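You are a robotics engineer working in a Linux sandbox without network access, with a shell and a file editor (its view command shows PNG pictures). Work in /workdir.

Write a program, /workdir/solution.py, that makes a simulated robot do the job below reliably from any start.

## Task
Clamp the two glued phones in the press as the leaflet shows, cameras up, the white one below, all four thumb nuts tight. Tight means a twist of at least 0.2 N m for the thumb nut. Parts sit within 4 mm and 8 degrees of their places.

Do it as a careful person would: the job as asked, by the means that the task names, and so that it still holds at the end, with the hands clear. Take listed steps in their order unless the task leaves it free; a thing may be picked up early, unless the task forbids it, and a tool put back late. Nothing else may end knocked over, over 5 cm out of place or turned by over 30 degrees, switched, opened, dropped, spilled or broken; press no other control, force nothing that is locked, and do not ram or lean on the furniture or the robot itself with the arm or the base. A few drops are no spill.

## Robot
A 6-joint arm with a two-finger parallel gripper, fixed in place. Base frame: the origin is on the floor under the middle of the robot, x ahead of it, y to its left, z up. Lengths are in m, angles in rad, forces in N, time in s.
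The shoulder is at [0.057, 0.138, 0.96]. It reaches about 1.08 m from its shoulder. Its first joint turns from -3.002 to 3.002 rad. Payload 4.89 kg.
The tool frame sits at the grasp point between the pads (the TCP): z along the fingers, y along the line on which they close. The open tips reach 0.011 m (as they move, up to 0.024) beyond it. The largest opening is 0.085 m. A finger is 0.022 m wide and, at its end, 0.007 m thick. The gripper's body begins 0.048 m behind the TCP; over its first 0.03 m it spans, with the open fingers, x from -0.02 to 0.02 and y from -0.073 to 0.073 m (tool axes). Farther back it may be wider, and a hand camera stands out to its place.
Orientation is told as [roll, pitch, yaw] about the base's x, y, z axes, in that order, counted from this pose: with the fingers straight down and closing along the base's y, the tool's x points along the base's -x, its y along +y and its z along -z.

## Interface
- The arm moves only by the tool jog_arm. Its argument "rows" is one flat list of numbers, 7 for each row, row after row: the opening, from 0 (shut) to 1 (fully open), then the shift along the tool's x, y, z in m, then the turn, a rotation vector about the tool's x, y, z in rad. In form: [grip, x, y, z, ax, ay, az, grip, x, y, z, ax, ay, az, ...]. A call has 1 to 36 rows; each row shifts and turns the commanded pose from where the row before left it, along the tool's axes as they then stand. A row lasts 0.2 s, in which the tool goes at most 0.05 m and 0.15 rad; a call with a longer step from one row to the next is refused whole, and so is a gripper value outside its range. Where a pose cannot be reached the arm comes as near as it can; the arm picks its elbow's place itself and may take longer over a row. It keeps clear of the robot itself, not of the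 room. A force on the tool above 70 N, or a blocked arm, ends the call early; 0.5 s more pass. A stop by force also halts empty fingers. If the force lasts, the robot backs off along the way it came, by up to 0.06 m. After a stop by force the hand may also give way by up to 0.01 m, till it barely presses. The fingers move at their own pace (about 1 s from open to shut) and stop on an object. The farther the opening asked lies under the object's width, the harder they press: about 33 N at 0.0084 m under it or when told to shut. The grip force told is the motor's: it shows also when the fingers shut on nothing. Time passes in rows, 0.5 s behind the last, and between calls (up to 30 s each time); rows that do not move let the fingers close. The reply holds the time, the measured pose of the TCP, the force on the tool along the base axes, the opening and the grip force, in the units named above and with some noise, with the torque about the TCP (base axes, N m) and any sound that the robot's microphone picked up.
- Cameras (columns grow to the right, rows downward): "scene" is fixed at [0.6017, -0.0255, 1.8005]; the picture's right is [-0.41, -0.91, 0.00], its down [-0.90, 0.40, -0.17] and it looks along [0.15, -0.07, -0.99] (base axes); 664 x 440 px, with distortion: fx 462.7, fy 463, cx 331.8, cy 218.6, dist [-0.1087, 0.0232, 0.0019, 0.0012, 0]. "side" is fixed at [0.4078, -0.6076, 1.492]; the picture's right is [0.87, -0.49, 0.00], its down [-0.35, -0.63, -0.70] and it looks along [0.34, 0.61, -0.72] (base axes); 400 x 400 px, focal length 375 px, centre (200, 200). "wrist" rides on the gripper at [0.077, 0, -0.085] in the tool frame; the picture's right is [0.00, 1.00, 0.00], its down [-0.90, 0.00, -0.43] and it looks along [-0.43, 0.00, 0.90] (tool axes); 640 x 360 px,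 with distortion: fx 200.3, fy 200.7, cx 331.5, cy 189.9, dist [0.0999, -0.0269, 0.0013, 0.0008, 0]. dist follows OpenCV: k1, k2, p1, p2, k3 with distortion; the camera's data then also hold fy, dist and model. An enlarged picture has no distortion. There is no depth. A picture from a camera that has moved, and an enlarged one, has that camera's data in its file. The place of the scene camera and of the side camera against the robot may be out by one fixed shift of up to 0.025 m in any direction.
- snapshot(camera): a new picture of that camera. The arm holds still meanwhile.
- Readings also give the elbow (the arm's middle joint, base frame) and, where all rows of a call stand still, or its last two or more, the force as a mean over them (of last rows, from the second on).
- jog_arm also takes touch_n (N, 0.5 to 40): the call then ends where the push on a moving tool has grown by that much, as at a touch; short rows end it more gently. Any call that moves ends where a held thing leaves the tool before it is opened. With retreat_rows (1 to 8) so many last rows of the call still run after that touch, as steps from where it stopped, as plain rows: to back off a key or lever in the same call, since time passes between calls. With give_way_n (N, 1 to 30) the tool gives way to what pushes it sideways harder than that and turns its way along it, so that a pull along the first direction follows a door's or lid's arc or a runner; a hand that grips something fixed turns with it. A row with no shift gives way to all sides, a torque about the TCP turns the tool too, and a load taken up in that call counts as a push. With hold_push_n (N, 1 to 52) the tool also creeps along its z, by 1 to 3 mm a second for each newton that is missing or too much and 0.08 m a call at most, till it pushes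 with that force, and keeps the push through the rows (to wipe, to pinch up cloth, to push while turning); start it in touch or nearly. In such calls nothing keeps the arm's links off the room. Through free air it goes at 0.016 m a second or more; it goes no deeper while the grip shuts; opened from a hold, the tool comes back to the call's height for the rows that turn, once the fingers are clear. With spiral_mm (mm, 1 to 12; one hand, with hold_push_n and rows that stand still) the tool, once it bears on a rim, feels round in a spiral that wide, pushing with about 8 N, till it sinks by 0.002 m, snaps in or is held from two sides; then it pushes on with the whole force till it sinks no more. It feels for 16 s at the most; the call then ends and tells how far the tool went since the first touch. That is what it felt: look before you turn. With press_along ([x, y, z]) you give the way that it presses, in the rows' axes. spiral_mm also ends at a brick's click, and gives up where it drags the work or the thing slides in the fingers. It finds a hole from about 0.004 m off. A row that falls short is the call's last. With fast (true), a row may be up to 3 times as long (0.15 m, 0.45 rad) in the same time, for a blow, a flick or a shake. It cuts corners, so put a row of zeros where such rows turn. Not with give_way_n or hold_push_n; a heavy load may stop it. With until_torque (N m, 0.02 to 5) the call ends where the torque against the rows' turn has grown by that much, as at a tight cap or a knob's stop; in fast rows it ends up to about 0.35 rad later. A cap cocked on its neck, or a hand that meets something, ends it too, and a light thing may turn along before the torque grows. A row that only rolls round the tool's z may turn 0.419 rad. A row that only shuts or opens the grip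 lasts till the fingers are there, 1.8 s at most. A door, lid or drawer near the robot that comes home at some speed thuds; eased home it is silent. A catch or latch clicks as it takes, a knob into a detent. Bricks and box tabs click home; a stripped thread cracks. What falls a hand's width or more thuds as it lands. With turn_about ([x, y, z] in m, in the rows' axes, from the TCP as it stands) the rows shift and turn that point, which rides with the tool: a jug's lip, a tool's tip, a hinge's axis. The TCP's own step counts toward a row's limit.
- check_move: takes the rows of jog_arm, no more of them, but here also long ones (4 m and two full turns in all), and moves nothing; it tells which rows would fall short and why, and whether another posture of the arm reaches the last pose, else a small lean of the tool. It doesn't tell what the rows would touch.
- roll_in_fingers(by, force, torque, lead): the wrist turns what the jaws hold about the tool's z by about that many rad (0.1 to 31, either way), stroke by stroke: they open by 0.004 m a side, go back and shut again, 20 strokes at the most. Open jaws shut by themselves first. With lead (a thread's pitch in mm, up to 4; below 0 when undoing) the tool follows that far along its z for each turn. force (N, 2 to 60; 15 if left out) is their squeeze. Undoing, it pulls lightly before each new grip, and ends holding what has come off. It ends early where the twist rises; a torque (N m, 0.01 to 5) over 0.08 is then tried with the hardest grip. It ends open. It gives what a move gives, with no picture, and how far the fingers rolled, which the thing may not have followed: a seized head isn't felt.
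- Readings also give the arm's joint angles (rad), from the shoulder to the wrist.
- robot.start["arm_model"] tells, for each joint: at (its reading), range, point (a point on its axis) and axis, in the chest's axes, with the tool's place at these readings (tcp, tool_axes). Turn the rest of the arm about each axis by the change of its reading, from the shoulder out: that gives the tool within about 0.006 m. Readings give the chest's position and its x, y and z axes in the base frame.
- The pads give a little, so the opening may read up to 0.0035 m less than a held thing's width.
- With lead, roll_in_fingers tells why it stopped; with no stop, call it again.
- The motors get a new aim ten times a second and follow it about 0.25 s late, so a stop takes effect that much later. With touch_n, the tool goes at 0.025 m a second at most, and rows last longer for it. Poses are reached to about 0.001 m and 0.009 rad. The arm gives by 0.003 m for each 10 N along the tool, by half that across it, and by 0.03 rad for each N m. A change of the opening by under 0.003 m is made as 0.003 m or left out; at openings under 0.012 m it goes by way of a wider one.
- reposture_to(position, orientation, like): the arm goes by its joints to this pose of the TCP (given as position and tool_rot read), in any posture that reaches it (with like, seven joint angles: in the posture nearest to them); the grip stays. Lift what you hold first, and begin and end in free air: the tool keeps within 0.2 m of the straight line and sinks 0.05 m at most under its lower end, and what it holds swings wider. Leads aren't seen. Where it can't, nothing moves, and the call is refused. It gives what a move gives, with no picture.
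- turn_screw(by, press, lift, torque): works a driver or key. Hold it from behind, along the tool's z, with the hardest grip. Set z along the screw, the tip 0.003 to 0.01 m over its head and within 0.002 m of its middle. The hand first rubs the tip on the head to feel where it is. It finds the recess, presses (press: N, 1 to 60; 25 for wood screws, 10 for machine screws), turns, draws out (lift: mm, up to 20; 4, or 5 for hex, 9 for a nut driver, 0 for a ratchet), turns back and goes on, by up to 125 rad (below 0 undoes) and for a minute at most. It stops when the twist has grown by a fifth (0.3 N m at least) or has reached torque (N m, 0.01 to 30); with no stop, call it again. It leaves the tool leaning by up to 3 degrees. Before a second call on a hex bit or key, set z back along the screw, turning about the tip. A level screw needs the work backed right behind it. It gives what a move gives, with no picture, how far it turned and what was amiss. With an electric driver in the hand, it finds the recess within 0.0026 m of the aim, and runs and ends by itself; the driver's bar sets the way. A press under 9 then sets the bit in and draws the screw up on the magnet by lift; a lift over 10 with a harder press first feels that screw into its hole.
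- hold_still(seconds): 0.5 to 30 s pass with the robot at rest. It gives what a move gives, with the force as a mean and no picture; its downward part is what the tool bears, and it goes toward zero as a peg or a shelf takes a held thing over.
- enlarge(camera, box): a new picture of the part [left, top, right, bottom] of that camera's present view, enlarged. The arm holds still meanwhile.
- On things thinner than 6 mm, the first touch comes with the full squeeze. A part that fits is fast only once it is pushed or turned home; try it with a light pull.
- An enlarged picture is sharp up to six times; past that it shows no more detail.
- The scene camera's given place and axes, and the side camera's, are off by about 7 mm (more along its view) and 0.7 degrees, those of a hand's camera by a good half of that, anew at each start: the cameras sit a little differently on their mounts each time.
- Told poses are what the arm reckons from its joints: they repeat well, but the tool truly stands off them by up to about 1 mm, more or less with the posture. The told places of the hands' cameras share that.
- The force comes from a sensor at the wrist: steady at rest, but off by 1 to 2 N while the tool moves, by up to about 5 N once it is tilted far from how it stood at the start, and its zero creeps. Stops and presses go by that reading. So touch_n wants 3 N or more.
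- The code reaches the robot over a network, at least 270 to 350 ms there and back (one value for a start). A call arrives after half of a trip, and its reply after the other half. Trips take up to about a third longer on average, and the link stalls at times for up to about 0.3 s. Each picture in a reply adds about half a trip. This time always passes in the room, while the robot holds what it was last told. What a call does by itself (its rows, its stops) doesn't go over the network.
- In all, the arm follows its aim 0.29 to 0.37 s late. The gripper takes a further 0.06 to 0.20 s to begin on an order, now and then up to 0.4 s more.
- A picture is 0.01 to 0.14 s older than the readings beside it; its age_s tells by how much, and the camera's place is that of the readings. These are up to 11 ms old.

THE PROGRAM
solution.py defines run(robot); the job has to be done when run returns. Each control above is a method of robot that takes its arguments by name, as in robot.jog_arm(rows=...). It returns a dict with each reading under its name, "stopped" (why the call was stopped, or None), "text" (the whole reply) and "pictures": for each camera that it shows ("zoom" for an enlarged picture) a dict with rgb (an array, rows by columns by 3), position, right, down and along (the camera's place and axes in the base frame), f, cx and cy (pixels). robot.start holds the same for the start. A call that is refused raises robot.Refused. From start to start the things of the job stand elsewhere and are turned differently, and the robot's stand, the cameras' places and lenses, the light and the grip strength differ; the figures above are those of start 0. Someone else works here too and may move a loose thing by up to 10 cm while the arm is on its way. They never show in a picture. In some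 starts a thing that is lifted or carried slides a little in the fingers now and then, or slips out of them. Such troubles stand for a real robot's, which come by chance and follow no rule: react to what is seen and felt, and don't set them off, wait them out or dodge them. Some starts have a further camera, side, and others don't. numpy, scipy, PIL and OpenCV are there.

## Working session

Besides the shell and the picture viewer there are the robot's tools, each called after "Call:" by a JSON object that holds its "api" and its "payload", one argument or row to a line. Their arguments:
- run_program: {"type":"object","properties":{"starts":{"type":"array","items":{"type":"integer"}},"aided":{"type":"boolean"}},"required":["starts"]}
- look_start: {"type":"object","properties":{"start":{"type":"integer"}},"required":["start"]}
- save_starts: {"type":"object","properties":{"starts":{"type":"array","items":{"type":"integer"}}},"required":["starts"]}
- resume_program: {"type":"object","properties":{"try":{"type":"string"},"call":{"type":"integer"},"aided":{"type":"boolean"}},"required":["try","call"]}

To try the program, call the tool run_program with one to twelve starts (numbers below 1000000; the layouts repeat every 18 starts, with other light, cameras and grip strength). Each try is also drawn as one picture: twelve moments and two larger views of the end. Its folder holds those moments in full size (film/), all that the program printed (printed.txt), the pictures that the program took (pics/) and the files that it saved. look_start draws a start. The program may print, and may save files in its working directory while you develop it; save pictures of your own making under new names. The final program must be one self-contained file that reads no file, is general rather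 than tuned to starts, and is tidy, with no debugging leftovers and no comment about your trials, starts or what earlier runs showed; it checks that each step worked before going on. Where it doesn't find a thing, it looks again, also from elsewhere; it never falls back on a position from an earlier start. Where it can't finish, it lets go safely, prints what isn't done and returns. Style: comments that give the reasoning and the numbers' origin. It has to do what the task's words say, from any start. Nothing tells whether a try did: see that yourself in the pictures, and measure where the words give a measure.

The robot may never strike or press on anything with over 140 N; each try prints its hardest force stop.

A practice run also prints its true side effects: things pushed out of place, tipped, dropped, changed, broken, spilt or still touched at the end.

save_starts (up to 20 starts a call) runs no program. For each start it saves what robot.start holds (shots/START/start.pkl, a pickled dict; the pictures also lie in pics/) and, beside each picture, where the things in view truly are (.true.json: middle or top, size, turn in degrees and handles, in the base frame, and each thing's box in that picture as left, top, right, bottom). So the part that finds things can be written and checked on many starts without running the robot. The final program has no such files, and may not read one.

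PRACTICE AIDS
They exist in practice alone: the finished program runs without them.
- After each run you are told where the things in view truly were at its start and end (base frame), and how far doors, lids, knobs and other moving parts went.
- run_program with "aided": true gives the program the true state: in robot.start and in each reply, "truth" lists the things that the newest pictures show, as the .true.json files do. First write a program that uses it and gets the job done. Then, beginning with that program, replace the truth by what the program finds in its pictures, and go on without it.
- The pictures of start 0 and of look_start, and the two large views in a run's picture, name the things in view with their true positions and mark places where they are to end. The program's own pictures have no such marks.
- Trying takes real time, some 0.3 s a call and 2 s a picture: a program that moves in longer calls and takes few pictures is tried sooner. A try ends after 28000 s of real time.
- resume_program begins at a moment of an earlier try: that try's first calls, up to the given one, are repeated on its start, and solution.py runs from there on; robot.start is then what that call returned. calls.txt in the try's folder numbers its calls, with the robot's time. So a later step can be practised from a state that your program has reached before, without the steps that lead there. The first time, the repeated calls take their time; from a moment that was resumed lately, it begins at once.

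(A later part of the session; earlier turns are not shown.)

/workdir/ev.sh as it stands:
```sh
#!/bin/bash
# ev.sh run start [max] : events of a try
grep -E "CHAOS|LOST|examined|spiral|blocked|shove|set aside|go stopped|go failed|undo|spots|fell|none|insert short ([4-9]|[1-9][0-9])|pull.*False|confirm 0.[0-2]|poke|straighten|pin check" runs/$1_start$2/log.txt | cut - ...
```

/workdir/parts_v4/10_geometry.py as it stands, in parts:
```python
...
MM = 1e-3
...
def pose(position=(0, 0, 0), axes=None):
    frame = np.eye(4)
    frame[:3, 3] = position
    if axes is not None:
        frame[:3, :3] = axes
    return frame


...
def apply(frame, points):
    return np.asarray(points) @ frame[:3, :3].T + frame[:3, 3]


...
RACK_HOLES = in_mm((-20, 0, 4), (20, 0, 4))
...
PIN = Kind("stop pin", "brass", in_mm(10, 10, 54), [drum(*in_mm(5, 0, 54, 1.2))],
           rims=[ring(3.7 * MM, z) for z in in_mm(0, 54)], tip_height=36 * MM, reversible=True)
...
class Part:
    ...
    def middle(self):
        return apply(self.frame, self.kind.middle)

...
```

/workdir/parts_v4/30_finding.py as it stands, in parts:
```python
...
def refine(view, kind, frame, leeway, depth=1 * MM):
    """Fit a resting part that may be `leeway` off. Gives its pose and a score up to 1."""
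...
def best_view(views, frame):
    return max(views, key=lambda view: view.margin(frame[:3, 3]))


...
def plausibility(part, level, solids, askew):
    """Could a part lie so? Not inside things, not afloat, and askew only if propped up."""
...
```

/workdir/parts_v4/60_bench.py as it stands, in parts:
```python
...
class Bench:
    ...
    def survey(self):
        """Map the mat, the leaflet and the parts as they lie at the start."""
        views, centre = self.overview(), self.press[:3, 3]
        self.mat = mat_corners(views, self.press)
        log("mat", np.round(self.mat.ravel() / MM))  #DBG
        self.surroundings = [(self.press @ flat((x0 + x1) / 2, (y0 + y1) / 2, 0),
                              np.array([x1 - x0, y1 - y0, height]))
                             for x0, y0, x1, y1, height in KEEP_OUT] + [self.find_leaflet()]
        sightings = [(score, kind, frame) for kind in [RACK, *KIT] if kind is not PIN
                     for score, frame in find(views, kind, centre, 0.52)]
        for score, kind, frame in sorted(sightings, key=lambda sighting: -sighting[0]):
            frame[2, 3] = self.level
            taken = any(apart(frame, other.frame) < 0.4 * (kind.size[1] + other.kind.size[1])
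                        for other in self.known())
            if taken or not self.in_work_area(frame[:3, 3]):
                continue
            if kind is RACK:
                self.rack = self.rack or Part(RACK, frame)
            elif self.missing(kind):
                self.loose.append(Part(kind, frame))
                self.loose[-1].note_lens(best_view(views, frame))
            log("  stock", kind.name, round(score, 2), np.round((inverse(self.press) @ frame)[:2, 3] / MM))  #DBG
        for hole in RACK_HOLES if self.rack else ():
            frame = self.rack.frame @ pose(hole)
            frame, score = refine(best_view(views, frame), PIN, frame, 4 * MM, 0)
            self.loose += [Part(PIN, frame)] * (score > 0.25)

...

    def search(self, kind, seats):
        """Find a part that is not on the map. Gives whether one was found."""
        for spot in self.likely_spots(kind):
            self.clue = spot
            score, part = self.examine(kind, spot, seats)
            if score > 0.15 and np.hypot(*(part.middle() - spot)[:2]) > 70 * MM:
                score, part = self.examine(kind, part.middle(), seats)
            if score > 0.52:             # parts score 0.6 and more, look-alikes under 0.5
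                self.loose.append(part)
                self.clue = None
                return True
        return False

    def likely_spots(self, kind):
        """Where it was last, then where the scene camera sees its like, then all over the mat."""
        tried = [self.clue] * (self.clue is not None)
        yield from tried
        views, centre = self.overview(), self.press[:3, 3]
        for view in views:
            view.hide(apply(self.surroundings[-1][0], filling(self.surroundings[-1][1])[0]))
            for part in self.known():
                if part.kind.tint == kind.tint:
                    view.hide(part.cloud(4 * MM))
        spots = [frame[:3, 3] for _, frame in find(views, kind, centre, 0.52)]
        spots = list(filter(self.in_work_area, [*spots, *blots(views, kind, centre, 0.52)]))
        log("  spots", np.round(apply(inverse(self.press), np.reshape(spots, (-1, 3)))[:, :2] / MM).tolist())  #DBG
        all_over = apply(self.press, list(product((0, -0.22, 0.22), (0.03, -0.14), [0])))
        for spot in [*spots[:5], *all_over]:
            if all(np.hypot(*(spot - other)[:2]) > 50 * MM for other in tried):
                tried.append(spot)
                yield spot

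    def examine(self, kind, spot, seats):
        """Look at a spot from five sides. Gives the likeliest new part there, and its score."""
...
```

```bash
cd /workdir && cat parts/30_finding.py
```

```text
# ---------------------------------------------------------------- finding parts

# Each camera is balanced so that the blue mat has this colour. Then the ranges of
# ln(red / green), ln(green / blue) and the mean ln(level) below tell the parts apart.
MAT_COLOUR = np.array([60, 84, 113])
TINTS = {
    "blue": ((-0.6, -0.16), (-0.6, -0.13), (3.5, 5.4)),
    "grey": ((-0.12, 0.12), (-0.12, 0.14), (4.15, 6.5)),
    "white": ((-0.07, 0.06), (-0.07, 0.09), (5.0, 6.5)),
    "dark": ((-0.17, 0.12), (-0.17, 0.14), (1.0, 4.15)),
    "red": ((0.55, 1.5), (0.0, 0.8), (3.3, 5.4)),
    "green": ((-1.3, -0.28), (0.1, 0.7), (3.5, 5.4)),
    "brass": ((0.07, 0.45), (0.42, 2.5), (3.2, 5.7)),
}


def likeness(rgb, tint, slack=0.0):
    """How well colours match a tint, from 0 to 1; `slack` widens its ranges."""
    log = np.log(rgb + 6.0)
    values = (log[..., 0] - log[..., 1], log[..., 1] - log[..., 2], log.mean(-1))
    like = 1.0
    for value, (low, high), blur in zip(values, TINTS[tint], (0.06, 0.08, 0.2)):
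        like = like * np.clip(np.minimum(value - low, high - value) / blur + 0.5 + slack, 0, 1)
    return like


def largest_patch(mask):
    count, labels = cv2.connectedComponents(mask.astype(np.uint8))
    return labels == 1 + np.argmax(np.bincount(labels.ravel(), minlength=count + 1)[1:])


def mat_pixels(view):
    mat = largest_patch(likeness(view.soft, "blue") > 0.5)
    return mat if mat.mean() > 0.01 else None


def tint_share(view, kind, frame):
    """The share of a part's face that has the part's tint in a view."""
    middle = kind.body.mean(0)
    shrink = np.resize([0.8, 0.55], (len(kind.body), 1))
    uv = view.project(apply(frame, middle + (kind.body - middle) * shrink))
    uv = uv[view.sees(uv)]
    return float(likeness(view.sample(uv), kind.tint, 0.7).mean()) if len(uv) > 10 else 0.0


def tint_map(views, tint, centre, half, cell):
    """A level square seen from above: its points, and their likeness to a tint."""
    ticks = np.arange(-half, half, cell)
    x, y = np.meshgrid(ticks, ticks)
    points = np.stack([x, y, np.zeros_like(x)], -1) + centre
    total, count = np.zeros_like(x), np.zeros_like(x)
    for view in views:
        uv = view.project(points).clip(-10, 1e4).astype(np.float32)
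        seen = view.sees(uv)
        total += seen * likeness(cv2.remap(view.soft, uv, None, cv2.INTER_LINEAR), tint)
        count += seen
    return points, (total / np.maximum(count, 1)).astype(np.float32)


def patches(views, kind, centre, half):
    """Resting poses at which a patch of a part's tint has the part's outline, the best first."""
    cell = 1.5 * MM if kind.size[1] < 0.04 else 2.5 * MM
    points, like = tint_map(views, kind.tint, centre + kind.middle, half, cell)
    yaws = np.arange(0, np.pi, np.pi if kind.round else 6 * DEG)
    radius = int(np.linalg.norm(kind.body[:, :2], axis=1).max() / cell) + 6
    scores = []
    for yaw in yaws:
        outline = apply(flat(0, 0, 0, yaw), kind.body)[:, :2] / cell + radius
        outside = np.ones((2 * radius + 1,) * 2, np.uint8)
        cv2.fillConvexPoly(outside, cv2.convexHull(np.rint(outline).astype(np.int32)), 0)
        gap = cv2.distanceTransform(outside, cv2.DIST_L2, 3)
        inside, band = gap == 0, (gap > 1.5) & (gap < 4.5)
        scores.append(cv2.filter2D(like, -1, inside / inside.sum() - band / band.sum()))
    score, best = np.max(scores, 0), np.argmax(scores, 0)
    found = []
    while score.max() > 0.4 and len(found) < 24:
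        row, column = np.unravel_index(np.argmax(score), score.shape)
        frame = flat(*points[row, column, :2], centre[2], yaws[best[row, column]])
        found.append((float(score[row, column]), frame))
        # No second part can have its middle within half a width of this one.
        outline = (apply(frame, kind.body) - points[0, 0])[:, :2] / cell
        outline = cv2.convexHull(np.rint(outline).astype(np.int32))
        cv2.fillConvexPoly(score, outline, 0)
        cv2.polylines(score, [outline], True, 0, int(0.8 * kind.size[1] / cell))
        score[row, column] = 0
    return found


def refine(view, kind, frame, leeway, depth=1 * MM):
    """Fit a resting part that may be `leeway` off. Gives its pose and a score up to 1."""
    grain = max(1 * MM, 1 / view.scale(frame[:3, 3]), leeway / 10)
    ranges = {name: (-leeway, leeway, grain) for name in "xy"}
    if kind.size[0] > 0.1:
        # Shifted along its length, a long part still fits its two long edges.
        ranges["x"] = (-3 * leeway, 3 * leeway, 1.5 * grain)
    if not kind.round:
        ranges["yaw"] = (-6 * DEG, 6 * DEG, 1.5 * DEG)
    frame, share = fit([view], kind, frame, [leeway, leeway, depth, 0, 0, 0.1 * (not kind.round)],
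                       frame, grid(**ranges), grain)
    return frame, share * min(1.0, 0.25 + 1.5 * tint_share(view, kind, frame))


def find(views, kind, centre, half, depth=2 * MM):
    """All resting parts of a kind within `half` of a point of the bench, as (score, pose).

    Real parts score 0.45 and more; the leaflet's drawings and other look-alikes stay
    near 0.3.
    """
    found = []
    for match, frame in patches(views, kind, centre, half):
        frame, score = refine(best_view(views, frame), kind, frame, 6 * MM, depth)
        found.append((match * score, frame))
    return sorted((pair for pair in found if pair[0] > 0.3), key=lambda pair: -pair[0])


def blots(views, kind, centre, half):
    """Points of the bench with much of a part's tint round them, the plainest first."""
    cell = 2 * MM
    points, like = tint_map(views, kind.tint, centre + kind.middle / 2, half, cell)
    like = cv2.blur(like, (int(0.7 * kind.size[1] / cell) + 1,) * 2)
    while like.max() > 0.35:
        row, column = np.unravel_index(np.argmax(like), like.shape)
        cv2.circle(like, (int(column), int(row)), int(0.1 / cell), 0, -1)
        yield points[row, column]


def lens_end(view, frame):
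    """How much darker a phone is at its lens than at the opposite corner (a log ratio)."""
    patch = ring(4 * MM, 0, in_mm(9, 4))
    here, there = (view.colour(frame, patch + PHONE_LENS * [side, side, 1]) for side in (1, -1))
    if here is None or there is None or view.facing(frame) < 1:
        return 0.0
    return float(np.log((there[1] + 6) / (here[1] + 6)))


def best_view(views, frame):
    return max(views, key=lambda view: view.margin(frame[:3, 3]))


def mat_corners(views, press):
    """The mat's lowest and highest x and y in the press's frame."""
    points, like = tint_map(views, "blue", press[:3, 3], 0.45, 3 * MM)
    local = apply(inverse(press), points[largest_patch(like > 0.5)])
    return np.percentile(local[:, :2], (0.3, 99.7), axis=0)


def adjust(press, sights, depth):
    """The press's place and the hand camera's mounting error that suit all views of it."""
    edges = [Edges(view, BASE, frame, 2 / view.scale(frame[:3, 3]), 240) for view, frame in sights]

    def misses(x):
        frame, mount = press @ flat(*x[:4]), nudge(x[4:])
        return np.concatenate([edge.misses(frame, edge.view.told @ mount) for edge in edges])

    x = np.zeros(10)
    spread = np.array([0.01, 0.01, depth, 0.1, 0.005, 0.005, 0.005, 0.01, 0.01, 0.01])
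    for width in in_mm(3, 0.8, 0.3):
        x = solve(misses, spread, x, width)
    log("adjust median miss %.2f dz %.1f" % (np.median(np.abs(misses(x))) / MM, x[2] / MM))  #DBG
    return press @ flat(*x[:4]), nudge(x[4:])


# ---------------------------------------------------------------- finding a part that lies anyhow

SEARCH_HALF = 140 * MM               # a thing may have been moved by 10 cm
UNDECIDED = 0.35                     # the likeness of what is hidden, or is a known part


class Space:
    """The space over a spot of the bench, with each cell's likeness to a part's tint.

    A cell inside the part has that tint from all sides; a cell beside it only from some.
    """

    def __init__(self, views, kind, spot, known, solids, mat):
        self.level, self.solids = spot[2], solids
        self.cell = 2 * MM if kind.round else 3 * MM
        self.corner = spot - [SEARCH_HALF + 20 * MM, SEARCH_HALF + 20 * MM, 2 * self.cell]
        extent = np.r_[2 * (spot - self.corner)[:2], 110 * MM + kind.size.max() / 2]
        self.shape = (extent / self.cell).astype(int)
        self.points = self.corner + self.cell * np.indices(self.shape).reshape(3, -1).T
        self.like = np.mean([self.seen_in(view, kind, known, mat) for view in views], 0)
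        # Nothing can lie inside the bench, the press or another part.
        likely = np.flatnonzero(self.like > 0.2)
        for solid in solids:
            self.like[likely[clearances(self.points[likely], [solid])[0] < -1 * MM]] = 0
        self.like[self.points[:, 2] < self.level - 1 * MM] = -0.5

    def seen_in(self, view, kind, known, mat):
        # A phone that lies on its back shows its dark screen; the white one is grey in shade.
        tints = [kind.tint] + ["dark"] * (kind in PHONES) + ["grey"] * (kind is WHITE)
        like = 0.0
        for tint in tints:
            # Off the mat, the room itself is grey and dark.
            explained = np.full_like(view.clear, tint != kind.tint)
            view.paint(explained, mat, 0)
            for part in sorted(known, key=lambda part: part.kind.round):     # from the bottom up
                alike = part.kind.tint == tint or {part.kind.tint, tint} == {"white", "grey"}
                view.paint(explained, part.cloud(1.5 * MM * alike), int(alike))
            like = np.maximum(like, np.minimum(likeness(view.soft, tint, 0.4),
                                               np.where(explained, UNDECIDED, 1)))
        like[view.clear == 0] = UNDECIDED
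        uv = view.project(self.points).clip(-10, 1e4).reshape(-1, self.shape[2], 2)
        return cv2.remap(np.float32(like), np.float32(uv), None, cv2.INTER_LINEAR,
                         borderValue=UNDECIDED).ravel()

    def mean_over(self, points, places, axes):
        """The mean likeness at a part's points, for many poses of it."""
        placed = points @ axes.transpose(0, 2, 1) + places[:, None]
        cells = np.rint((placed - self.corner) / self.cell).astype(int)
        return self.like[np.ravel_multi_index(cells.T, self.shape, "clip")].mean(0)

    def likely_poses(self, kind):
        """The poses at which the part fills the tinted cells best, by many small climbs."""
        model = Part(kind, pose(-kind.middle))
        (frame, size), *_ = model.solids()
        around, sides = filling(size, 2 * self.cell)
        inside, beside = model.cloud(-1 * MM), apply(frame, around[sides])

        def score(places, axes):
            return self.mean_over(inside, places, axes) - 0.4 * self.mean_over(beside, places, axes)

        chance = np.random.default_rng(0)
        weight = self.like.clip(0).astype(float) ** 8 + 1e-12
        places = self.points[chance.choice(len(weight), 4000, p=weight / weight.sum())]
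        axes = Rotation.from_quat(chance.normal(size=(len(places), 4))).as_matrix()
        scores = score(places, axes)
        for count, stride in ((600, 1.0), (300, 0.5), (150, 0.25), (100, 0.1)):
            best = np.argsort(-scores)[:count]
            places, axes, scores = places[best], axes[best], scores[best]
            for _ in range(40):
                # Steps are scaled by the part's own extent along each of its axes.
                step = chance.normal(size=(2, count, 3)) * stride * chance.random((2, count, 1))
                shift = step[0] * (kind.size / 5 + 4 * MM)
                new_places = places + np.einsum("nij,nj->ni", axes, shift)
                new_axes = axes @ turn(0.5 * step[1])
                new_scores = score(new_places, new_axes)
                better = new_scores > scores
                places[better], axes[better] = new_places[better], new_axes[better]
                scores[better] = new_scores[better]
        chosen = []
        for i in np.argsort(-scores):
            if all(np.linalg.norm(places[i] - places[j]) > 8 * MM
                   or abs(axes[i][:, 2] @ axes[j][:, 2]) < np.cos(20 * DEG) for j in chosen):
                chosen.append(i)
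        return [pose(places[i], axes[i]) @ model.frame for i in chosen[:5]]

    def likeness_of(self, part):
        return self.mean_over(part.cloud(-1 * MM), np.zeros((1, 3)), np.eye(3)[None])[0]


def stances(kind, rough, level):
    """The level and plumb poses near a rough one: at its height, and down on the bench."""
    x, y, z = apply(rough, kind.middle)
    attitudes = [(yaw_of(rough), 0)] + [(yaw_of(rough), np.pi)] * (kind in (NUT, PLATE))
    if kind is NUT:
        attitudes += [(yaw, np.pi / 2) for yaw in np.arange(8) * 45 * DEG]
    elif kind.round:
        attitudes += [(np.arctan2(rough[0, 2], -rough[1, 2]), np.pi / 2)]
    for yaw, roll in attitudes:
        frame = flat(x, y, z, yaw) @ pose(axes=turn([roll, 0, 0])) @ pose(-kind.middle)
        height = Part(kind, frame).outline()[:, 2].min() - level
        if height > 6 * MM:
            yield frame, False
        if height < 20 * MM:
            yield raised(frame, -height), True


def plausibility(part, level, solids, askew):
    """Could a part lie so? Not inside things, not afloat, and askew only if propped up."""
    gaps = clearances(part.cloud(), solids).min(0)
    height = part.outline()[:, 2].min() - level
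    propped = gaps.min() < 5 * MM
    steady = (0.9 if propped else 0.7) if askew else 1.0 if propped or height < 2.5 * MM else 0.7
    # Holes are not modelled, so a quarter of a part on a stud counts as inside it.
    return steady * (1 - 0.8 * (gaps < -1.5 * MM).mean()) * (height > -2.5 * MM)


def make_out(views, space, kind, seats):
    """The part of a kind that the views show best, on one of the seats or not, and its score."""
    def weigh(frame, lift, tilt, seated=False):
        for grain in in_mm(2.5, 1):
            pivot = frame @ pose(kind.middle) if tilt else pose(apply(frame, kind.middle))
            spread = [0.01, 0.01, lift, tilt, tilt, 0.3 * (not kind.round or not tilt)]
            frame, share = fit(views, kind, frame, spread, pivot, grain=grain)
        part = Part(kind, frame, strayed=True)
        score = share * min(1.0, space.likeness_of(part) / 0.6)
        if not seated:
            score *= plausibility(part, space.level, space.solids, tilt)
        # The plate hangs from its knob, so it will hardly have landed on that.
        found.append((score * (0.9 if kind is PLATE and frame[2, 2] < 0 else 1.0), part))
        log("   hypothesis %.2f like %.2f share %.2f lean %.0f" % (found[-1][0], space.likeness_of(part), share, lean_of(frame) / DEG), lift, tilt, seated, np.round(part.middle() / MM))  #DBG
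        return frame

    found = []
    for rough in space.likely_poses(kind):
        if kind in (NUT, PLATE):
            weigh(kind.turned_over(rough), 0.01, 0.3)
        # Shadows draw a free fit askew by up to 8 degrees, so level poses get their own try.
        for frame, on_bench in stances(kind, weigh(rough, 0.01, 0.3), space.level):
            weigh(frame, 0.01 * (not on_bench), 0)
    for seat in seats:
        weigh(seat, 0, 0, seated=True)
    score, part = max(found, key=lambda pair: pair[0])
    if kind.reversible and part.frame[2, 2] < 0:
        part.frame = kind.turned_over(part.frame)
    if kind.round and np.sin(lean_of(part.frame)) > 0.01:
        # Its turn about its own axis is free: let its x be level.
        part.frame = part.frame @ flat(0, 0, 0, np.arctan2(-part.frame[2, 0], part.frame[2, 1]))
    if kind in PHONES:
        # Its top is the face that shows a lens; if the upper face has none, it is the screen.
        upward = part.frame if part.frame[2, 2] > 0 else kind.turned_over(part.frame)
        ends = [lens_end(view, upward) for view in views if view.facing(upward) > 0]
        part.frame = upward if abs(sum(ends)) > 0.25 * len(ends) else kind.turned_over(upward)
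        for view in views:
            part.note_lens(view)
        log("   lens", np.round(ends, 2))  #DBG
    return score, part
```

View /workdir/runs/031_start89/s011_found.jpg

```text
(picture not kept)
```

View /workdir/runs/031_start89/s007_found.jpg

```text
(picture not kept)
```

```bash
cd /workdir && cat parts/10_geometry.py | sed -n 85,244p; sed -n 23,37p parts/15_debug.py; cat t21.py
```

```text
    return np.r_[step[:3, 3], Rotation.from_matrix(step[:3, :3]).as_rotvec()]


def yaw_of(frame):
    return np.arctan2(frame[1, 0], frame[0, 0])


def lean_of(frame):
    """The angle between a part's z and the vertical."""
    return np.arccos(np.clip(frame[2, 2], -1, 1))


def wrap(angle):
    return (angle + np.pi) % (2 * np.pi) - np.pi


def angle_between(a, b):
    return np.linalg.norm(change(a, b)[3:])


def raised(frame, height):
    return shifted(frame, [0, 0, height])


def apart(a, b):
    """The level distance between two poses."""
    return float(np.hypot(*(a[:2, 3] - b[:2, 3])))


def ring(radius, z, half=(0.0, 0.0), centre=(0.0, 0.0)):
    """Points round a circle or, with half sizes, round a rectangle with such corners."""
    angle = (np.arange(48) + 0.5) * np.pi / 24
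    way = np.c_[np.cos(angle), np.sin(angle)]
    xy = radius * way + np.sign(way) * np.maximum(np.array(half) - radius, 0) + centre
    return np.c_[xy, np.full(len(xy), z)]


def in_mm(*sizes):
    return np.array(sizes) * MM


def slab(width, height, radius, bevel):
    return [ring(radius - inset, z, np.array([128 * MM, width]) / 2 - inset)
            for z, inset in ((0, bevel), (bevel, 0), (height - bevel, 0), (height, bevel))]


def drum(radius, low, high, bevel):
    return [ring(radius - inset, z)
            for z, inset in ((low, bevel), (low + bevel, 0), (high - bevel, 0), (high, bevel))]


def block(size, *levels):
    return [ring(0, z, np.array(size[:2]) / 2) for z in levels]


def filling(size, grow=0.0):
    """Points all through a box or a drum, and which of them lie on its sides."""
    counts = np.rint(size / np.cbrt(size.prod() / 100)).astype(int).clip(2) + 1
    unit = np.stack(np.meshgrid(*(np.linspace(-1, 1, n) for n in counts)), -1).reshape(-1, 3)
    outward = np.abs(unit[:, :2]).max(1)
    if size[0] == size[1]:
        unit[:, :2] *= (outward / np.hypot(*unit[:, :2].T).clip(1e-9))[:, None]
    return unit * (size / 2 + grow) + UP * size[2] / 2, outward == 1


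class Kind:
    """A kind of part: its colour, its shape and how it is gripped.

    `pieces` are the corners of its convex pieces, the main one first; `blocks` are the same
    as (z, size) of boxes and drums; `rims` are sharp edges on its top and its underside.
    """

    def __init__(self, name, tint, size, pieces, blocks=None, rims=(), width=None,
                 tip_height=None, reversible=False):
        self.name = name
        self.tint = tint
        self.size = size
        self.pieces = [np.vstack(piece) for piece in pieces]
        self.body = self.pieces[0]
        self.middle = UP * (self.body[:, 2].min() + self.body[:, 2].max()) / 2
        self.blocks = blocks or [(0, size)]
        self.rims = rims
        self.round = size[0] == size[1]
        self.width = width or size[1]    # as the gripper reads it
        self.tip_height = tip_height     # of the finger tips over the part's underside
        self.reversible = reversible     # the same either way up

    def turned_over(self, frame):
        return frame @ pose(2 * self.middle, turn([np.pi, 0, 0]))


# ---------------------------------------------------------------- the kit

# All sizes are measured in calibrated hand camera pictures. The press's x points to the
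# right as seen from the robot, its y to the leaflet; heights count from the bench top.
BASE_SIZE = in_mm(180.3, 100.3, 18)
PIN_HOLES = in_mm((-70, 0, 6), (70, 0, 6))                 # where a seated pin's foot is
RACK_SIZE = in_mm(80, 28, 18)
RACK_HOLES = in_mm((-20, 0, 4), (20, 0, 4))
STUDS = in_mm((48, 33.5), (-48, -33.5), (-48, 33.5), (48, -33.5))    # in crosswise order
STUD_SIZE = in_mm(8, 8, 92.6)
THREAD_PITCH = 1.25 * MM                                   # M8
PLATE_SIZE = in_mm(132, 90.4, 6)
PHONE_LENS = in_mm(-45, 16, 10)                            # far left corner in the leaflet

BASE = Kind("press base", "grey", BASE_SIZE, [block(BASE_SIZE, BASE_SIZE[2])])
RACK = Kind("pin rack", "dark", RACK_SIZE, [block(RACK_SIZE, 0, RACK_SIZE[2])])
PAD = Kind("silicone pad", "red", in_mm(128, 57, 8), [slab(*in_mm(57, 8, 7, 1))],
           width=55 * MM, tip_height=1.5 * MM, reversible=True)
SQUEEZED_PAD = Kind(PAD.name, "red", PAD.size, [slab(*in_mm(54.8, 8, 7, 1))])
PHONES = WHITE, GREEN = [
    Kind(f"{tint} phone", tint, in_mm(128, 57, 10), [slab(*in_mm(57, 10, 7.5, 1.8))],
         tip_height=1.7 * MM) for tint in ("white", "green")]
PLATE = Kind("press plate", "dark", PLATE_SIZE,
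             [block(PLATE_SIZE, 0, PLATE_SIZE[2]), drum(*in_mm(12, 6, 32, 1))],
             blocks=[(0, PLATE_SIZE), (6 * MM, in_mm(24, 24, 26))],
             rims=[ring(5.1 * MM, z, centre=stud) for stud in STUDS for z in in_mm(0, 6)],
             width=24 * MM, tip_height=11 * MM)
PIN = Kind("stop pin", "brass", in_mm(10, 10, 54), [drum(*in_mm(5, 0, 54, 1.2))],
           rims=[ring(3.7 * MM, z) for z in in_mm(0, 54)], tip_height=36 * MM, reversible=True)
SLEEVE = Kind("buffer sleeve", "brass", in_mm(18, 18, 14), [drum(*in_mm(9.1, 0, 14, 0.8))],
              rims=[ring(4.4 * MM, z) for z in in_mm(0, 14)], tip_height=2.5 * MM, reversible=True)
NUT = Kind("thumb nut", "brass", in_mm(27, 27, 15),
           [drum(*in_mm(13.1, 5, 15, 0.4)), drum(*in_mm(8, 0, 5, 0.4))],
           blocks=[(5 * MM, in_mm(27, 27, 10)), (0, in_mm(16, 16, 5))],
           rims=[ring(4.3 * MM, z) for z in in_mm(0, 15)], width=26 * MM, tip_height=3 * MM)
# An A3 sheet on a stand, leaning back by 25 degrees.
LEAFLET = Kind("leaflet", "white", in_mm(420, 1, 297),
               [[in_mm((x, 0, 0), (x, 125.5, 269)) for x in (-210, 210)]])


class Part:
    """A part and its pose: on the bench, or in the hand's frame while it is held."""

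    def __init__(self, kind, frame, strayed=False):
        self.kind = kind
        self.frame = frame
        self.strayed = strayed           # found by a search: it may lie anyhow
        self.lens_evidence = 0.0

    def middle(self):
        return apply(self.frame, self.kind.middle)

    def outline(self):
        return apply(self.frame, np.vstack(self.kind.pieces))

    def solids(self):
        return [(self.frame @ pose(UP * z), size) for z, size in self.kind.blocks]

    def cloud(self, grow=0.0):
        return np.vstack([apply(frame, filling(size, grow)[0]) for frame, size in self.solids()])

    def note_lens(self, view, hand=np.eye(4)):
        """Turn a phone's frame end for end if its lens is seen at the other end."""
        if self.kind in PHONES:
            # Glare can whiten the lens in one view, so all views count together.
            self.lens_evidence += lens_end(view, hand @ self.frame)
            if self.lens_evidence < 0:
                self.frame = self.frame @ flat(0, 0, 0, np.pi)
                self.lens_evidence *= -1
        ims.append(cv2.resize(im, (640, 358))[:, 140:500])  #DBG
    _DBG["n"] += 1  #DBG
    cv2.imwrite(f"s{_DBG['n']:03d}_found.jpg", np.hstack(ims))  #DBG
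    return f"s{_DBG['n']:03d}"  #DBG
def dump(kind, spot, views, job, seats):  #DBG
    import pickle  #DBG
    vs = [dict(vars(v), rgb=np.clip(v.rgb, 0, 255).astype(np.uint8), soft=None) for v in views]  #DBG
    parts = lambda ps: [(p.kind.name, p.frame, p.strayed) for p in ps]  #DBG
    pickle.dump(dict(seats=seats, kind=kind.name, spot=spot, views=vs, loose=parts(job.loose), mounted=parts(job.mounted), rack=job.rack and job.rack.frame, press=job.press, mat=job.mat, surroundings=job.surroundings, aim=job.arm.aim, truth=_DBG.get("truth")), open(f"s{_DBG['n'] + 1:03d}.pkl", "wb"))  #DBG
def check_truth(part):  #DBG
    things = [t for t in _DBG.get("truth") or [] if part.kind.name.split()[-1] in str(t.get("name"))]  #DBG
    if not things: return ""  #DBG
    c = apply(part.frame, UP * max(z + s[2] for z, s in part.kind.blocks) / 2)  #DBG
    t = min(things, key=lambda t: np.linalg.norm(t["centre"] - c))  #DBG
    return f"TRUTH off {np.round((c - t['centre']) / MM)} tilt {t.get('tilt')}"  #DBG
# offline check of make_out on dumped searches
import sys,pickle,time,os
from dev import *
import dev
V='-v' in sys.argv
dev.log=(lambda *a:print(*a)) if V else (lambda *a:None)
KN={k.name:k for k in [*KIT,RACK]}
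def case(f):
    d=pickle.load(open(f,'rb')); kind=KN[d['kind']]
    views=[]
    for v in d['views']:
        w=View.__new__(View); w.__dict__.update(v); w.rgb=w.rgb.astype(np.float32); w.soft=cv2.GaussianBlur(w.rgb,(0,0),.8); views.append(w)
    b=Bench.__new__(Bench); b.press=d['press']; b.mat=d['mat']; b.level=b.press[2,3]; b.surroundings=d['surroundings']
    b.rack=Part(RACK,d['rack']) if d['rack'] is not None else None
    b.loose=[Part(KN[n],fr,s) for n,fr,s in d['loose']]; b.mounted=[Part(KN[n],fr,s) for n,fr,s in d['mounted']]
    return d,kind,views,b
def one(f):
    d,kind,views,b=case(f)
    mat=apply(b.press,list(product(*b.mat.T,[0])))
    seats=d.get('seats')
    if seats is None:
        h=BASE_SIZE[2]+sum(p.kind.size[2] for p in b.mounted if not p.kind.round)
        seats=[b.press@pose(x) for x in PIN_HOLES] if kind is PIN else [b.press@flat(*x,h+(kind is NUT)*14*MM) for x in STUDS] if kind.round else [b.press@flat(0,0,h)]
        seats=[x for x in seats if not any(p.kind is kind and np.linalg.norm((p.frame-x)[:3,3])<2*MM for p in b.mounted)]
    t0=time.time(); score,part=make_out(views,Space(views,kind,d['spot'],b.known(),b.solids(),mat),kind,seats)
    things=[t for t in d['truth'] or [] if kind.name.split()[-1] in str(t.get('name'))]
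    c=apply(part.frame,UP*max(z+s[2] for z,s in kind.blocks)/2)
    t=min(things,key=lambda t:np.linalg.norm(t['centre']-c)) if things else dict(centre=c*0,tilt=0)
    off=(c-t['centre'])/MM; lean=lean_of(part.frame)/DEG; tt=t.get('tilt') or 0
    if kind.reversible: tt=min(tt,180-tt)
    ok=np.abs(off).max()<3.1 and abs(lean-tt)<4.5
    tag='ok  ' if ok and score>.45 else 'LOW ' if ok else 'BAD ' if score>.4 else 'none'
    return f"{tag} {f[5:]:24s} {kind.name:14s} {score:.2f} off {np.round(off)} lean {lean:.0f}/{tt} {time.time()-t0:.1f}s"
if __name__=='__main__':
    fs=[a for a in sys.argv[1:] if a.endswith('.pkl')]
    if V: [print(one(f)) for f in fs]
    else:
        from multiprocessing import Pool
        cv2.setNumThreads(1)
        with Pool(2) as p:
            for r in p.imap(one,fs): print(r,flush=True)
```

```bash
cd /workdir && cat runs/0{19,20,21,25,28,31}_start*/log.txt | grep examined | sed -E 's/.*examined ([a-z ]+) \[.*score ([0-9.]+) .*/\2 \1/' | sort | awk '{printf "%s:%s ", $1, substr($3,1,3)}'; echo; grep -H examined runs/0{15,16,17,18,19,20,21,25,28,31}_start*/log.txt | awk -F'score ' '{split($2,a," "); if (a[1]>0.2 && a[1]<0.62) print}' | cut -c6-170; cat xchaos.py; for s in 58 84 64 86 87 88 90 91 92 93 94; do echo "== $s $(./ev.sh 031 $s 60 130 | grep -E -o "LOST [a-z ]+|pull.*False|undo|shoved|set aside" | sed -E 's/pull.*/pullFalse/' | tr '\n' ';')"; done
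```

```text
0.00:sle 0.03:sle 0.03:sle 0.04:pin 0.05:sle 0.05:sle 0.06:sle 0.07:pin 0.07:nut 0.07:nut 0.08:pin 0.08:pin 0.09:sle 0.10:pin 0.44:pin 0.47:pin 0.48:pin 0.56:pin 0.58:pho 0.59:pin 0.60:pin 0.60:pho 0.61:pho 0.62:pin 0.62:pho 0.65:pho 0.65:pin 0.66:pin 0.68:pin 0.68:nut 0.70:pho 0.70:nut 0.72:pin 0.72:pin 0.73:pho 0.73:pad 0.74:pho 0.74:pin 0.74:nut 0.75:pla 0.76:pin 0.76:pho 0.77:nut 0.79:pin 0.79:pho 0.80:pad 0.80:pho 0.81:pho 0.81:pho 0.82:pin 0.82:pin 0.82:nut 0.82:pho 0.83:pla 0.83:pad 0.83:pho 0.83:pho 0.84:pad 0.84:nut 0.85:pad 0.85:nut 0.86:pin 0.86:nut 0.86:pho 0.86:pho 0.86:pho 0.87:sle 0.87:pho 0.87:nut 0.88:sle 0.88:pho 0.88:pad 0.88:nut 0.88:nut 0.88:nut 0.88:nut 0.88:pho 0.88:pho 0.88:pho 0.89:pho 0.89:pad 0.89:nut 0.89:nut 0.89:nut 0.89:nut 0.90:pla 0.90:pla 0.90:pad 0.90:nut 0.90:nut 0.90:nut 0.90:nut 0.90:nut 0.91:sle 0.91:pla 0.91:pad 0.91:nut 0.91:pho 0.92:sle 0.92:pad 0.92:nut 0.92:nut 0.92:nut 0.92:nut 0.92:nut 0.92:nut 0.92:pho 0.92:pho 0.93:sle 0.93:sle 0.93:nut 0.93:nut 0.93:nut 0.94:pla 0.94:pad 0.94:nut 0.94:nut 0.94:nut 0.94:nut 0.95:pad 0.95:pad 0.95:nut 0.95:nut 0.95:nut 0.95:nut 0.95:nut 0.96:sle 0.96:sle 0.96:sle 0.96:pho 0.97:sle 0.97:sle 0.97:sle 0.97:pad 0.97:pad 0.97:nut 0.97:pho 0.98:pad 0.98:pad 0.99:sle 0.99:pad 0.99:pad 
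015_start0/log.txt: 891.1 examined buffer sleeve [220.  30.] score 0.26 at [ 51.7 -33.7  78.2] lean 61 s057 TRUTH off [-0. -3.  2.] tilt 0
015_start1/log.txt: 678.5 examined thumb nut [ -40. -113.] score 0.38 at [ -48.  -125.3   12.5] lean 87 s051 TRUTH off [0. 0. 6.] tilt 0
015_start1/log.txt: 708.2 examined thumb nut [-0. 30.] score 0.40 at [ -46.4 -124.2   17.5] lean 42 s052 TRUTH off [ 1. -2.  9.] tilt 0
015_start1/log.txt: 733.3 examined thumb nut [ -46. -124.] score 0.46 at [ -48.4 -124.3   13.7] lean 90 s053 TRUTH off [ 1. -0.  7.] tilt 0
015_start1/log.txt: 771.9 examined thumb nut [ -48. -124.] score 0.42 at [ -48.2 -124.3   13.4] lean 91 s054 TRUTH off [ 1. -0.  7.] tilt 0
015_start1/log.txt: 810.6 examined thumb nut [ -48. -124.] score 0.43 at [ -48.1 -124.    13.3] lean 93 s055 TRUTH off [ 2. -1.  7.] tilt 0
015_start1/log.txt: 850.4 examined thumb nut [ -48. -124.] score 0.44 at [ -48.2 -124.    13.9] lean 89 s056 TRUTH off [ 2. -1.  7.] tilt 0
015_start1/log.txt: 919.8 examined thumb nut [-0. 30.] score 0.49 at [ -47.1 -120.4   11.4] lean 93 s058 TRUTH off [1. 0. 5.] tilt 0
015_start1/log.txt: 971.3 examined thumb nut [   0. -140.] score 0.46 at [ -48.2 -121.2   11. ] lean 89 s060 TRUTH off [-3. -0.  4.] tilt 0
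015_start1/log.txt:1041.4 examined thumb nut [-0. 30.] score 0.40 at [ -44.1 -129.1   12.1] lean 89 s062 TRUTH off [1. 0. 5.] tilt 0
015_start1/log.txt:1092.7 examined thumb nut [   0. -140.] score 0.45 at [ -46.1 -129.7   12.8] lean 96 s064 TRUTH off [2. 0. 6.] tilt 0
015_start1/log.txt:1163.4 examined thumb nut [-0. 30.] score 0.39 at [ -44.1 -129.3   12.4] lean 87 s066 TRUTH off [ 1. -1.  6.] tilt 0
015_start1/log.txt:1189.1 examined thumb nut [ -44. -129.] score 0.36 at [ -46.2 -128.6   12.5] lean 90 s067 TRUTH off [-1.  1.  6.] tilt 0
015_start1/log.txt:1240.1 examined thumb nut [-220. -140.] score 0.21 at [ -49.6 -129.5   24.4] lean 69 s069 TRUTH off [ 2.  2. 17.] tilt 0
015_start1/log.txt:1267.3 examined thumb nut [ -50. -129.] score 0.51 at [ -43.9 -131.    11.3] lean 98 s070 TRUTH off [-4. -5.  5.] tilt 0
015_start1/log.txt:1326.8 examined thumb nut [-239.  -72.] score 0.42 at [-253.7  -52.4   12.9] lean 81 s071 TRUTH off [ 2. -3.  6.] tilt 0
015_start1/log.txt:1517.3 examined thumb nut [239. -48.] score 0.43 at [240.3 -49.5  15.1] lean 74 s075 TRUTH off [-2.  1.  8.] tilt 0
015_start1/log.txt:1572.0 examined thumb nut [237.  30.] score 0.48 at [253.6  37.3  11.6] lean 71 s076 TRUTH off [-2.  0.  4.] tilt 0
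015_start11/log.txt: 224.4 examined white phone [-2. -3.] score 0.59 at [-1.1  0.5 37.1] lean 7 s018 TRUTH off [ 0. -2.  6.] tilt 0
015_start14/log.txt: 571.1 examined thumb nut [ -64. -146.] score 0.40 at [ -65.8 -145.2   13.8] lean 89 s046 TRUTH off [4. 0. 7.] tilt 0
015_start14/log.txt: 690.0 examined thumb nut [196.  -8.] score 0.48 at [194.   -7.7  11.8] lean 98 s048 TRUTH off [-1.  3.  5.] tilt 0
015_start14/log.txt: 746.3 examined thumb nut [213. -28.] score 0.43 at [233.9 -16.5  13.6] lean 63 s049 TRUTH off [1. 1. 5.] tilt 0
015_start14/log.txt: 801.5 examined thumb nut [235. -86.] score 0.46 at [251.6 -84.1  11.5] lean 87 s050 TRUTH off [2. 2. 4.] tilt 0
015_start14/log.txt: 857.2 examined thumb nut [233. -84.] score 0.50 at [250.3 -94.1  11.6] lean 111 s051 TRUTH off [-2.  1.  5.] tilt 0
015_start14/log.txt: 912.3 examined thumb nut [194. -12.] score 0.47 at [199.3   2.8  12.8] lean 64 s052 TRUTH off [-0.  2.  5.] tilt 0
015_start15/log.txt: 526.1 examined white phone [ 0. -0.] score 0.45 at [ 0.7 -2.5 50.9] lean 45 s027 TRUTH off [-6. -1. 19.] tilt 0
015_start15/log.txt: 577.9 examined white phone [ 1. -3.] score 0.59 at [ 0.7  1.8 38.5] lean 11 s028 TRUTH off [-2. -1.  7.] tilt 0
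015_start6/log.txt: 829.0 examined buffer sleeve [220. 195.] score 0.28 at [ 86.2 268.   10.3] lean 76 s054 TRUTH off [234. -39. -67.] tilt 0
015_start7/log.txt: 236.1 examined white phone [ 302. -222.] score 0.31 at [ 296.1 -176.4   26.4] lean 80 s018 TRUTH off [-115. -111.   22.] tilt 0
015_start7/log.txt: 294.8 examined white phone [-430. -264.] score 0.23 at [-353.6 -420.5   46. ] lean 85 s020 TRUTH off [-415.  385.   -7.] tilt 72
015_start7/log.txt: 343.1 examined white phone [312. -98.] score 0.33 at [ 297.  -121.    28.9] lean 85 s022 TRUTH off [ -60. -112.   25.] tilt 0
016_start18/log.txt: 444.4 examined press plate [229. 101.] score 0.58 at [230.9   8.    4.7] lean 0 s035 TRUTH off [-1.  0.  1.] tilt 0
016_start20/log.txt: 429.0 examined press plate [93. 21.] score 0.54 at [121.   20.4  39.9] lean 32 s037 TRUTH off [-3. -3.  3.] tilt 29
016_start23/log.txt: 313.6 examined green phone [ 90. -35.] score 0.54 at [140.7  -7.9  22.4] lean 180 s026 TRUTH off [-2.  2.  3.] tilt 175
019_start36/log.txt: 174.5 examined white phone [  74. -152.] score 0.58 at [ 58.9 -99.3   5. ] lean 0 s016 TRUTH off [2. 1. 0.] tilt 0
020_start49/log.txt: 120.8 examined stop pin [70.  1.] score 0.60 at [163.3   4.3   5. ] lean 90 s010 TRUTH off [ 1. -1. -0.] tilt 90
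020_start49/log.txt: 146.6 examined stop pin [163.   4.] score 0.56 at [163.1   4.2   5. ] lean 90 s011 TRUTH off [ 1. -0. -0.] tilt 90
025_start67/log.txt: 123.8 examined stop pin [70.  0.] score 0.59 at [68.9 -3.4 33. ] lean 0 s011 
025_start70/log.txt: 175.8 examined white phone [ 238. -158.] score 0.60 at [ 183.8 -154.7    6.8] lean 0 s016 
031_start89/log.txt: 221.6 examined stop pin [-224.  104.] score 0.47 at [-227.4  106.9   34.8] lean 9 s011 
031_start89/log.txt: 306.7 examined stop pin [-220.   30.] score 0.44 at [-226.8  106.4   31.5] lean 8 s014 
031_start89/log.txt: 333.7 examined stop pin [-227.  106.] score 0.48 at [-227.9  107.    37.7] lean 7 s015 
031_start91/log.txt: 182.1 examined white phone [ 195. -166.] score 0.61 at [ 193.7 -164.9    5. ] lean 0 s016 
# practice only: drop the held part at random moments
_CH = {"left": None, "n": 0, "rng": None}
_P_DROP, _MAX_DROPS, _ROWS = 0.33, 6, (4, 42)
_send, _pick_up = Arm.send, Job.pick_up
def _chaos_pick_up(self, part, grasp, approach):
    rng = _CH["rng"]
    _CH["left"] = None
    if _CH["n"] < _MAX_DROPS and rng.random() < (_P_DROP if not part.strayed else 0.1) * (2 if part.kind in (NUT, PLATE, WHITE, GREEN) else 1):
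        _CH["left"] = int(rng.integers(*_ROWS))
    return _pick_up(self, part, grasp, approach)
def _chaos_send(self, poses, last_opening=None, **guards):
    job = _DBG["job"]
    if job.held is None or _CH["left"] is None or not poses or "until_torque" in guards or "hold_push_n" in guards:
        if "until_torque" in guards: _CH["left"] = None
        return _send(self, poses, last_opening, **guards)
    if _CH["left"] >= len(poses):
        _CH["left"] -= len(poses)
        return _send(self, poses, last_opening, **guards)
    k, _CH["left"] = _CH["left"], None
    stopped = _send(self, poses[:k], None, **guards) if k else None
    if stopped: return stopped
    _CH["n"] += 1
    was = self.opening
    log("CHAOS drop", job.held.kind.name, np.round(apply(inverse(job.press) @ self.measured(), job.held.middle()) / MM))
    self.opening = min(self.width() + 8 * MM, FULL_OPENING)
    # the part leaves while the hand moves on; a small tilt of the hand makes it tumble a little
    _send(self, poses[k:k + 1] + poses[k:k + 1] * 3, None)
    _send(self, [], was)
    return "the held thing left the tool"
Arm.send, Job.pick_up = _chaos_send, _chaos_pick_up
def _assemble(self):
    _CH["rng"] = np.random.default_rng(int(self.robot.start["pictures"]["scene"]["rgb"].astype(np.int64).sum()) + _SEED)
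    self.calibrate()
    self.survey()
    self.mount(PIN, [self.press @ pose(hole) for hole in PIN_HOLES])
    height = BASE_SIZE[2]
    for kind in (PAD, WHITE, PAD, GREEN, PAD, PLATE):
        self.mount(kind, [self.press @ flat(0, 0, height)])
        height += kind.size[2]
    self.mount(SLEEVE, [self.press @ flat(*stud, height) for stud in STUDS])
    _CH["n"] -= 1
    self.mount(NUT, [self.press @ flat(*stud, height + SLEEVE.size[2]) for stud in STUDS[:1]])
Job.assemble = _assemble
_SEED = 1
== 58 
== 84 set aside;LOST thumb nut ;set aside;
== 64 
== 86 
== 87 
== 88 
== 90 
== 91 LOST white phone ;
== 92 
== 93 
== 94 pullFalse;grep: runs/017_start*/log.txt: No such file or directory
grep: runs/018_start*/log.txt: No such file or directory
```

```bash
cd /workdir && cat dev.py | head -20; python3 - <<'EOF'
def sub(path, old, new):
    s=open(path).read(); assert s.count(old)==1,(path,old,s.count(old)); open(path,'w').write(s.replace(old,new))
sub('parts/30_finding.py',"""        if not seated:
            score *= plausibility(part, space.level, space.solids, tilt)
""","""        off_seat = min(np.linalg.norm(part.middle() - apply(seat, kind.middle)) for seat in seats)
        if kind is PIN and off_seat < 8 * MM:
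            # It stands or leans in a hole, which hides a fifth of it.
            score *= (PROPPED if tilt else 1.0) / 0.8
        elif not seated:
            score *= plausibility(part, space.level, space.solids, tilt)
""")
sub('parts/30_finding.py',"""    steady = (0.9 if propped else 0.7) if askew else 1.0 if propped or height < 2.5 * MM else 0.7
""","""    steady = (PROPPED if propped else 0.7) if askew else 1 if propped or height < 2.5 * MM else 0.7
""")
sub('parts/30_finding.py',"""UNDECIDED = 0.35 ""","""PROPPED = 0.9                        # a leaning pose counts for a little less than a level one
UNDECIDED = 0.35 """)
B='parts/60_bench.py'
s=open(B).read()
a=s.index("    def search(self"); b=s.index("    def likely_spots")
s=s[:a]+'''    def rack_seats(self):
        return [self.rack.frame @ pose(hole) for hole in RACK_HOLES] if self.rack else []

    def search(self, kind, seats):
        """Find a part that is not on the map. Gives whether one was found.

        A part in plain view scores 0.6 and more, a bare spot 0.1. What scores in between is
        half hidden or a look-alike, and is only tried if nothing better shows anywhere.
        """
        seats, found = seats + self.rack_seats() * (kind is PIN), []
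        for spot in self.likely_spots(kind):
            self.clue = spot
            score, part = self.examine(kind, spot, seats)
            if score > 0.15 and np.hypot(*(part.middle() - spot)[:2]) > 70 * MM:
                score, part = self.examine(kind, part.middle(), seats)
            found.append((score, part))
            if score > 0.52:
                break
        score, part = max(found, key=lambda pair: pair[0])
        if score > 0.35:
            self.loose.append(part)
            self.clue = None
        return score > 0.35

'''+s[b:]
open(B,'w').write(s)
sub(B,"""        for hole in RACK_HOLES if self.rack else ():
            frame = self.rack.frame @ pose(hole)
            frame, score = refine(best_view(views, frame), PIN, frame, 4 * MM, 0)
""","""        for seat in self.rack_seats():
            frame, score = refine(best_view(views, seat), PIN, seat, 4 * MM, 0)
""")
EOF
python3 build.py
```

```text
import glob,json,cv2,numpy as np
src=''.join(open(f).read() for f in sorted(glob.glob('/workdir/parts/*.py')))
exec(compile(src,'solution','exec'))
def load(f):
    d=json.load(open(f[:-4]+'.json')); d['rgb']=cv2.imread(f)[:,:,::-1].copy(); return d
def draw(view,items,sc=1):
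    im=cv2.resize(view.rgb[:,:,::-1].astype(np.uint8),None,fx=sc,fy=sc,interpolation=cv2.INTER_CUBIC)
    c=cv2.resize(view.clear,None,fx=sc,fy=sc,interpolation=cv2.INTER_NEAREST)
    im[c==0,1]=np.minimum(im[c==0,1].astype(int)+40,255)
    for kind,fr,txt in items:
        P,N=contour(view,kind,fr);uv=(view.project(apply(fr,P))+.5)*sc-.5
        for u in uv: cv2.circle(im,(int(round(u[0])),int(round(u[1]))),1 if sc>1 else 0,(255,0,255),-1)
        if txt: cv2.putText(im,txt,tuple(int(a) for a in np.clip(uv.mean(0),10,2000)),0,.45,(0,255,255),1)
    return im
def tile(ims,cols):
    h=max(i.shape[0] for i in ims);w=max(i.shape[1] for i in ims)
    M=np.zeros(((len(ims)+cols-1)//cols*h,cols*w,3),np.uint8)
    for k,i in enumerate(ims): M[k//cols*h:k//cols*h+i.shape[0],k%cols*w:k%cols*w+i.shape[1]]=i
    return M
2189 lines
```

```bash
cd /workdir && python3 - <<'EOF'
s=open('t21.py').read()
if 'rack_seats' not in s:
    s=s.replace("    t0=time.time(); score","    seats=seats+b.rack_seats()*(kind is PIN)\n    t0=time.time(); score")
    open('t21.py','w').write(s)
EOF
python3 t21.py $(grep -H "examined stop pin" runs/0{16,19,20,21,25,31}_start*/log.txt | sed -E 's#(runs/[^/]*)/log.txt.* (s[0-9]{3}).*#\1/\2.pkl#') 2>&1 | cut -c1-130
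```

```text
ok   016_start18/s010.pkl     stop pin       0.76 off [-1.  0. -0.] lean 0/0 4.9s
ok   016_start25/s008.pkl     stop pin       0.84 off [-0.  1. -1.] lean 0/0 4.5s
ok   019_start40/s007.pkl     stop pin       0.68 off [-0.  0. -0.] lean 90/90 4.7s
ok   019_start42/s007.pkl     stop pin       0.67 off [-1. -1. -0.] lean 90/90 4.4s
ok   019_start42/s008.pkl     stop pin       0.72 off [-1. -0. -0.] lean 90/90 5.8s
ok   019_start46/s007.pkl     stop pin       0.70 off [-0. -1. -1.] lean 90/90 5.9s
ok   020_start39/s007.pkl     stop pin       0.76 off [-0. -0. -0.] lean 90/90 4.3s
ok   020_start49/s010.pkl     stop pin       0.61 off [ 1. -1. -0.] lean 90/90 4.0s
ok   020_start49/s011.pkl     stop pin       0.56 off [ 1. -0. -0.] lean 90/90 5.5s
ok   020_start49/s012.pkl     stop pin       0.74 off [-1. -0. -0.] lean 90/90 5.9s
ok   020_start53/s007.pkl     stop pin       0.82 off [ 1. -2. -0.] lean 90/90 6.0s
ok   020_start53/s008.pkl     stop pin       0.67 off [ 1. -1.  0.] lean 90/90 5.5s
BAD  025_start67/s011.pkl     stop pin       0.73 off [736. -99. 762.] lean 0/0 3.7s
BAD  025_start77/s010.pkl     stop pin       0.86 off [ 812. -161.  753.] lean 90/0 3.7s
BAD  025_start77/s011.pkl     stop pin       0.83 off [ 644. -128.  734.] lean 90/0 4.7s
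BAD  031_start89/s007.pkl     stop pin       0.62 off [876. 233. 752.] lean 70/0 4.8s
BAD  031_start89/s008.pkl     stop pin       0.78 off [ 805. -118.  735.] lean 90/0 3.6s
BAD  031_start89/s011.pkl     stop pin       0.70 off [898. 248. 765.] lean 9/0 3.3s
none 031_start89/s012.pkl     stop pin       0.10 off [948. -75. 852.] lean 47/0 6.9s
none 031_start89/s013.pkl     stop pin       0.03 off [800. 159. 810.] lean 0/0 6.0s
BAD  031_start89/s014.pkl     stop pin       0.53 off [898. 250. 761.] lean 0/0 3.6s
BAD  031_start89/s015.pkl     stop pin       0.68 off [898. 248. 768.] lean 7/0 3.7s
none 031_start89/s016.pkl     stop pin       0.06 off [828. 276. 844.] lean 60/0 5.6s
none 031_start89/s017.pkl     stop pin       0.07 off [ 994. -158.  830.] lean 65/0 5.9s
none 031_start89/s018.pkl     stop pin       0.04 off [ 492. -372.  735.] lean 90/0 3.4s
```

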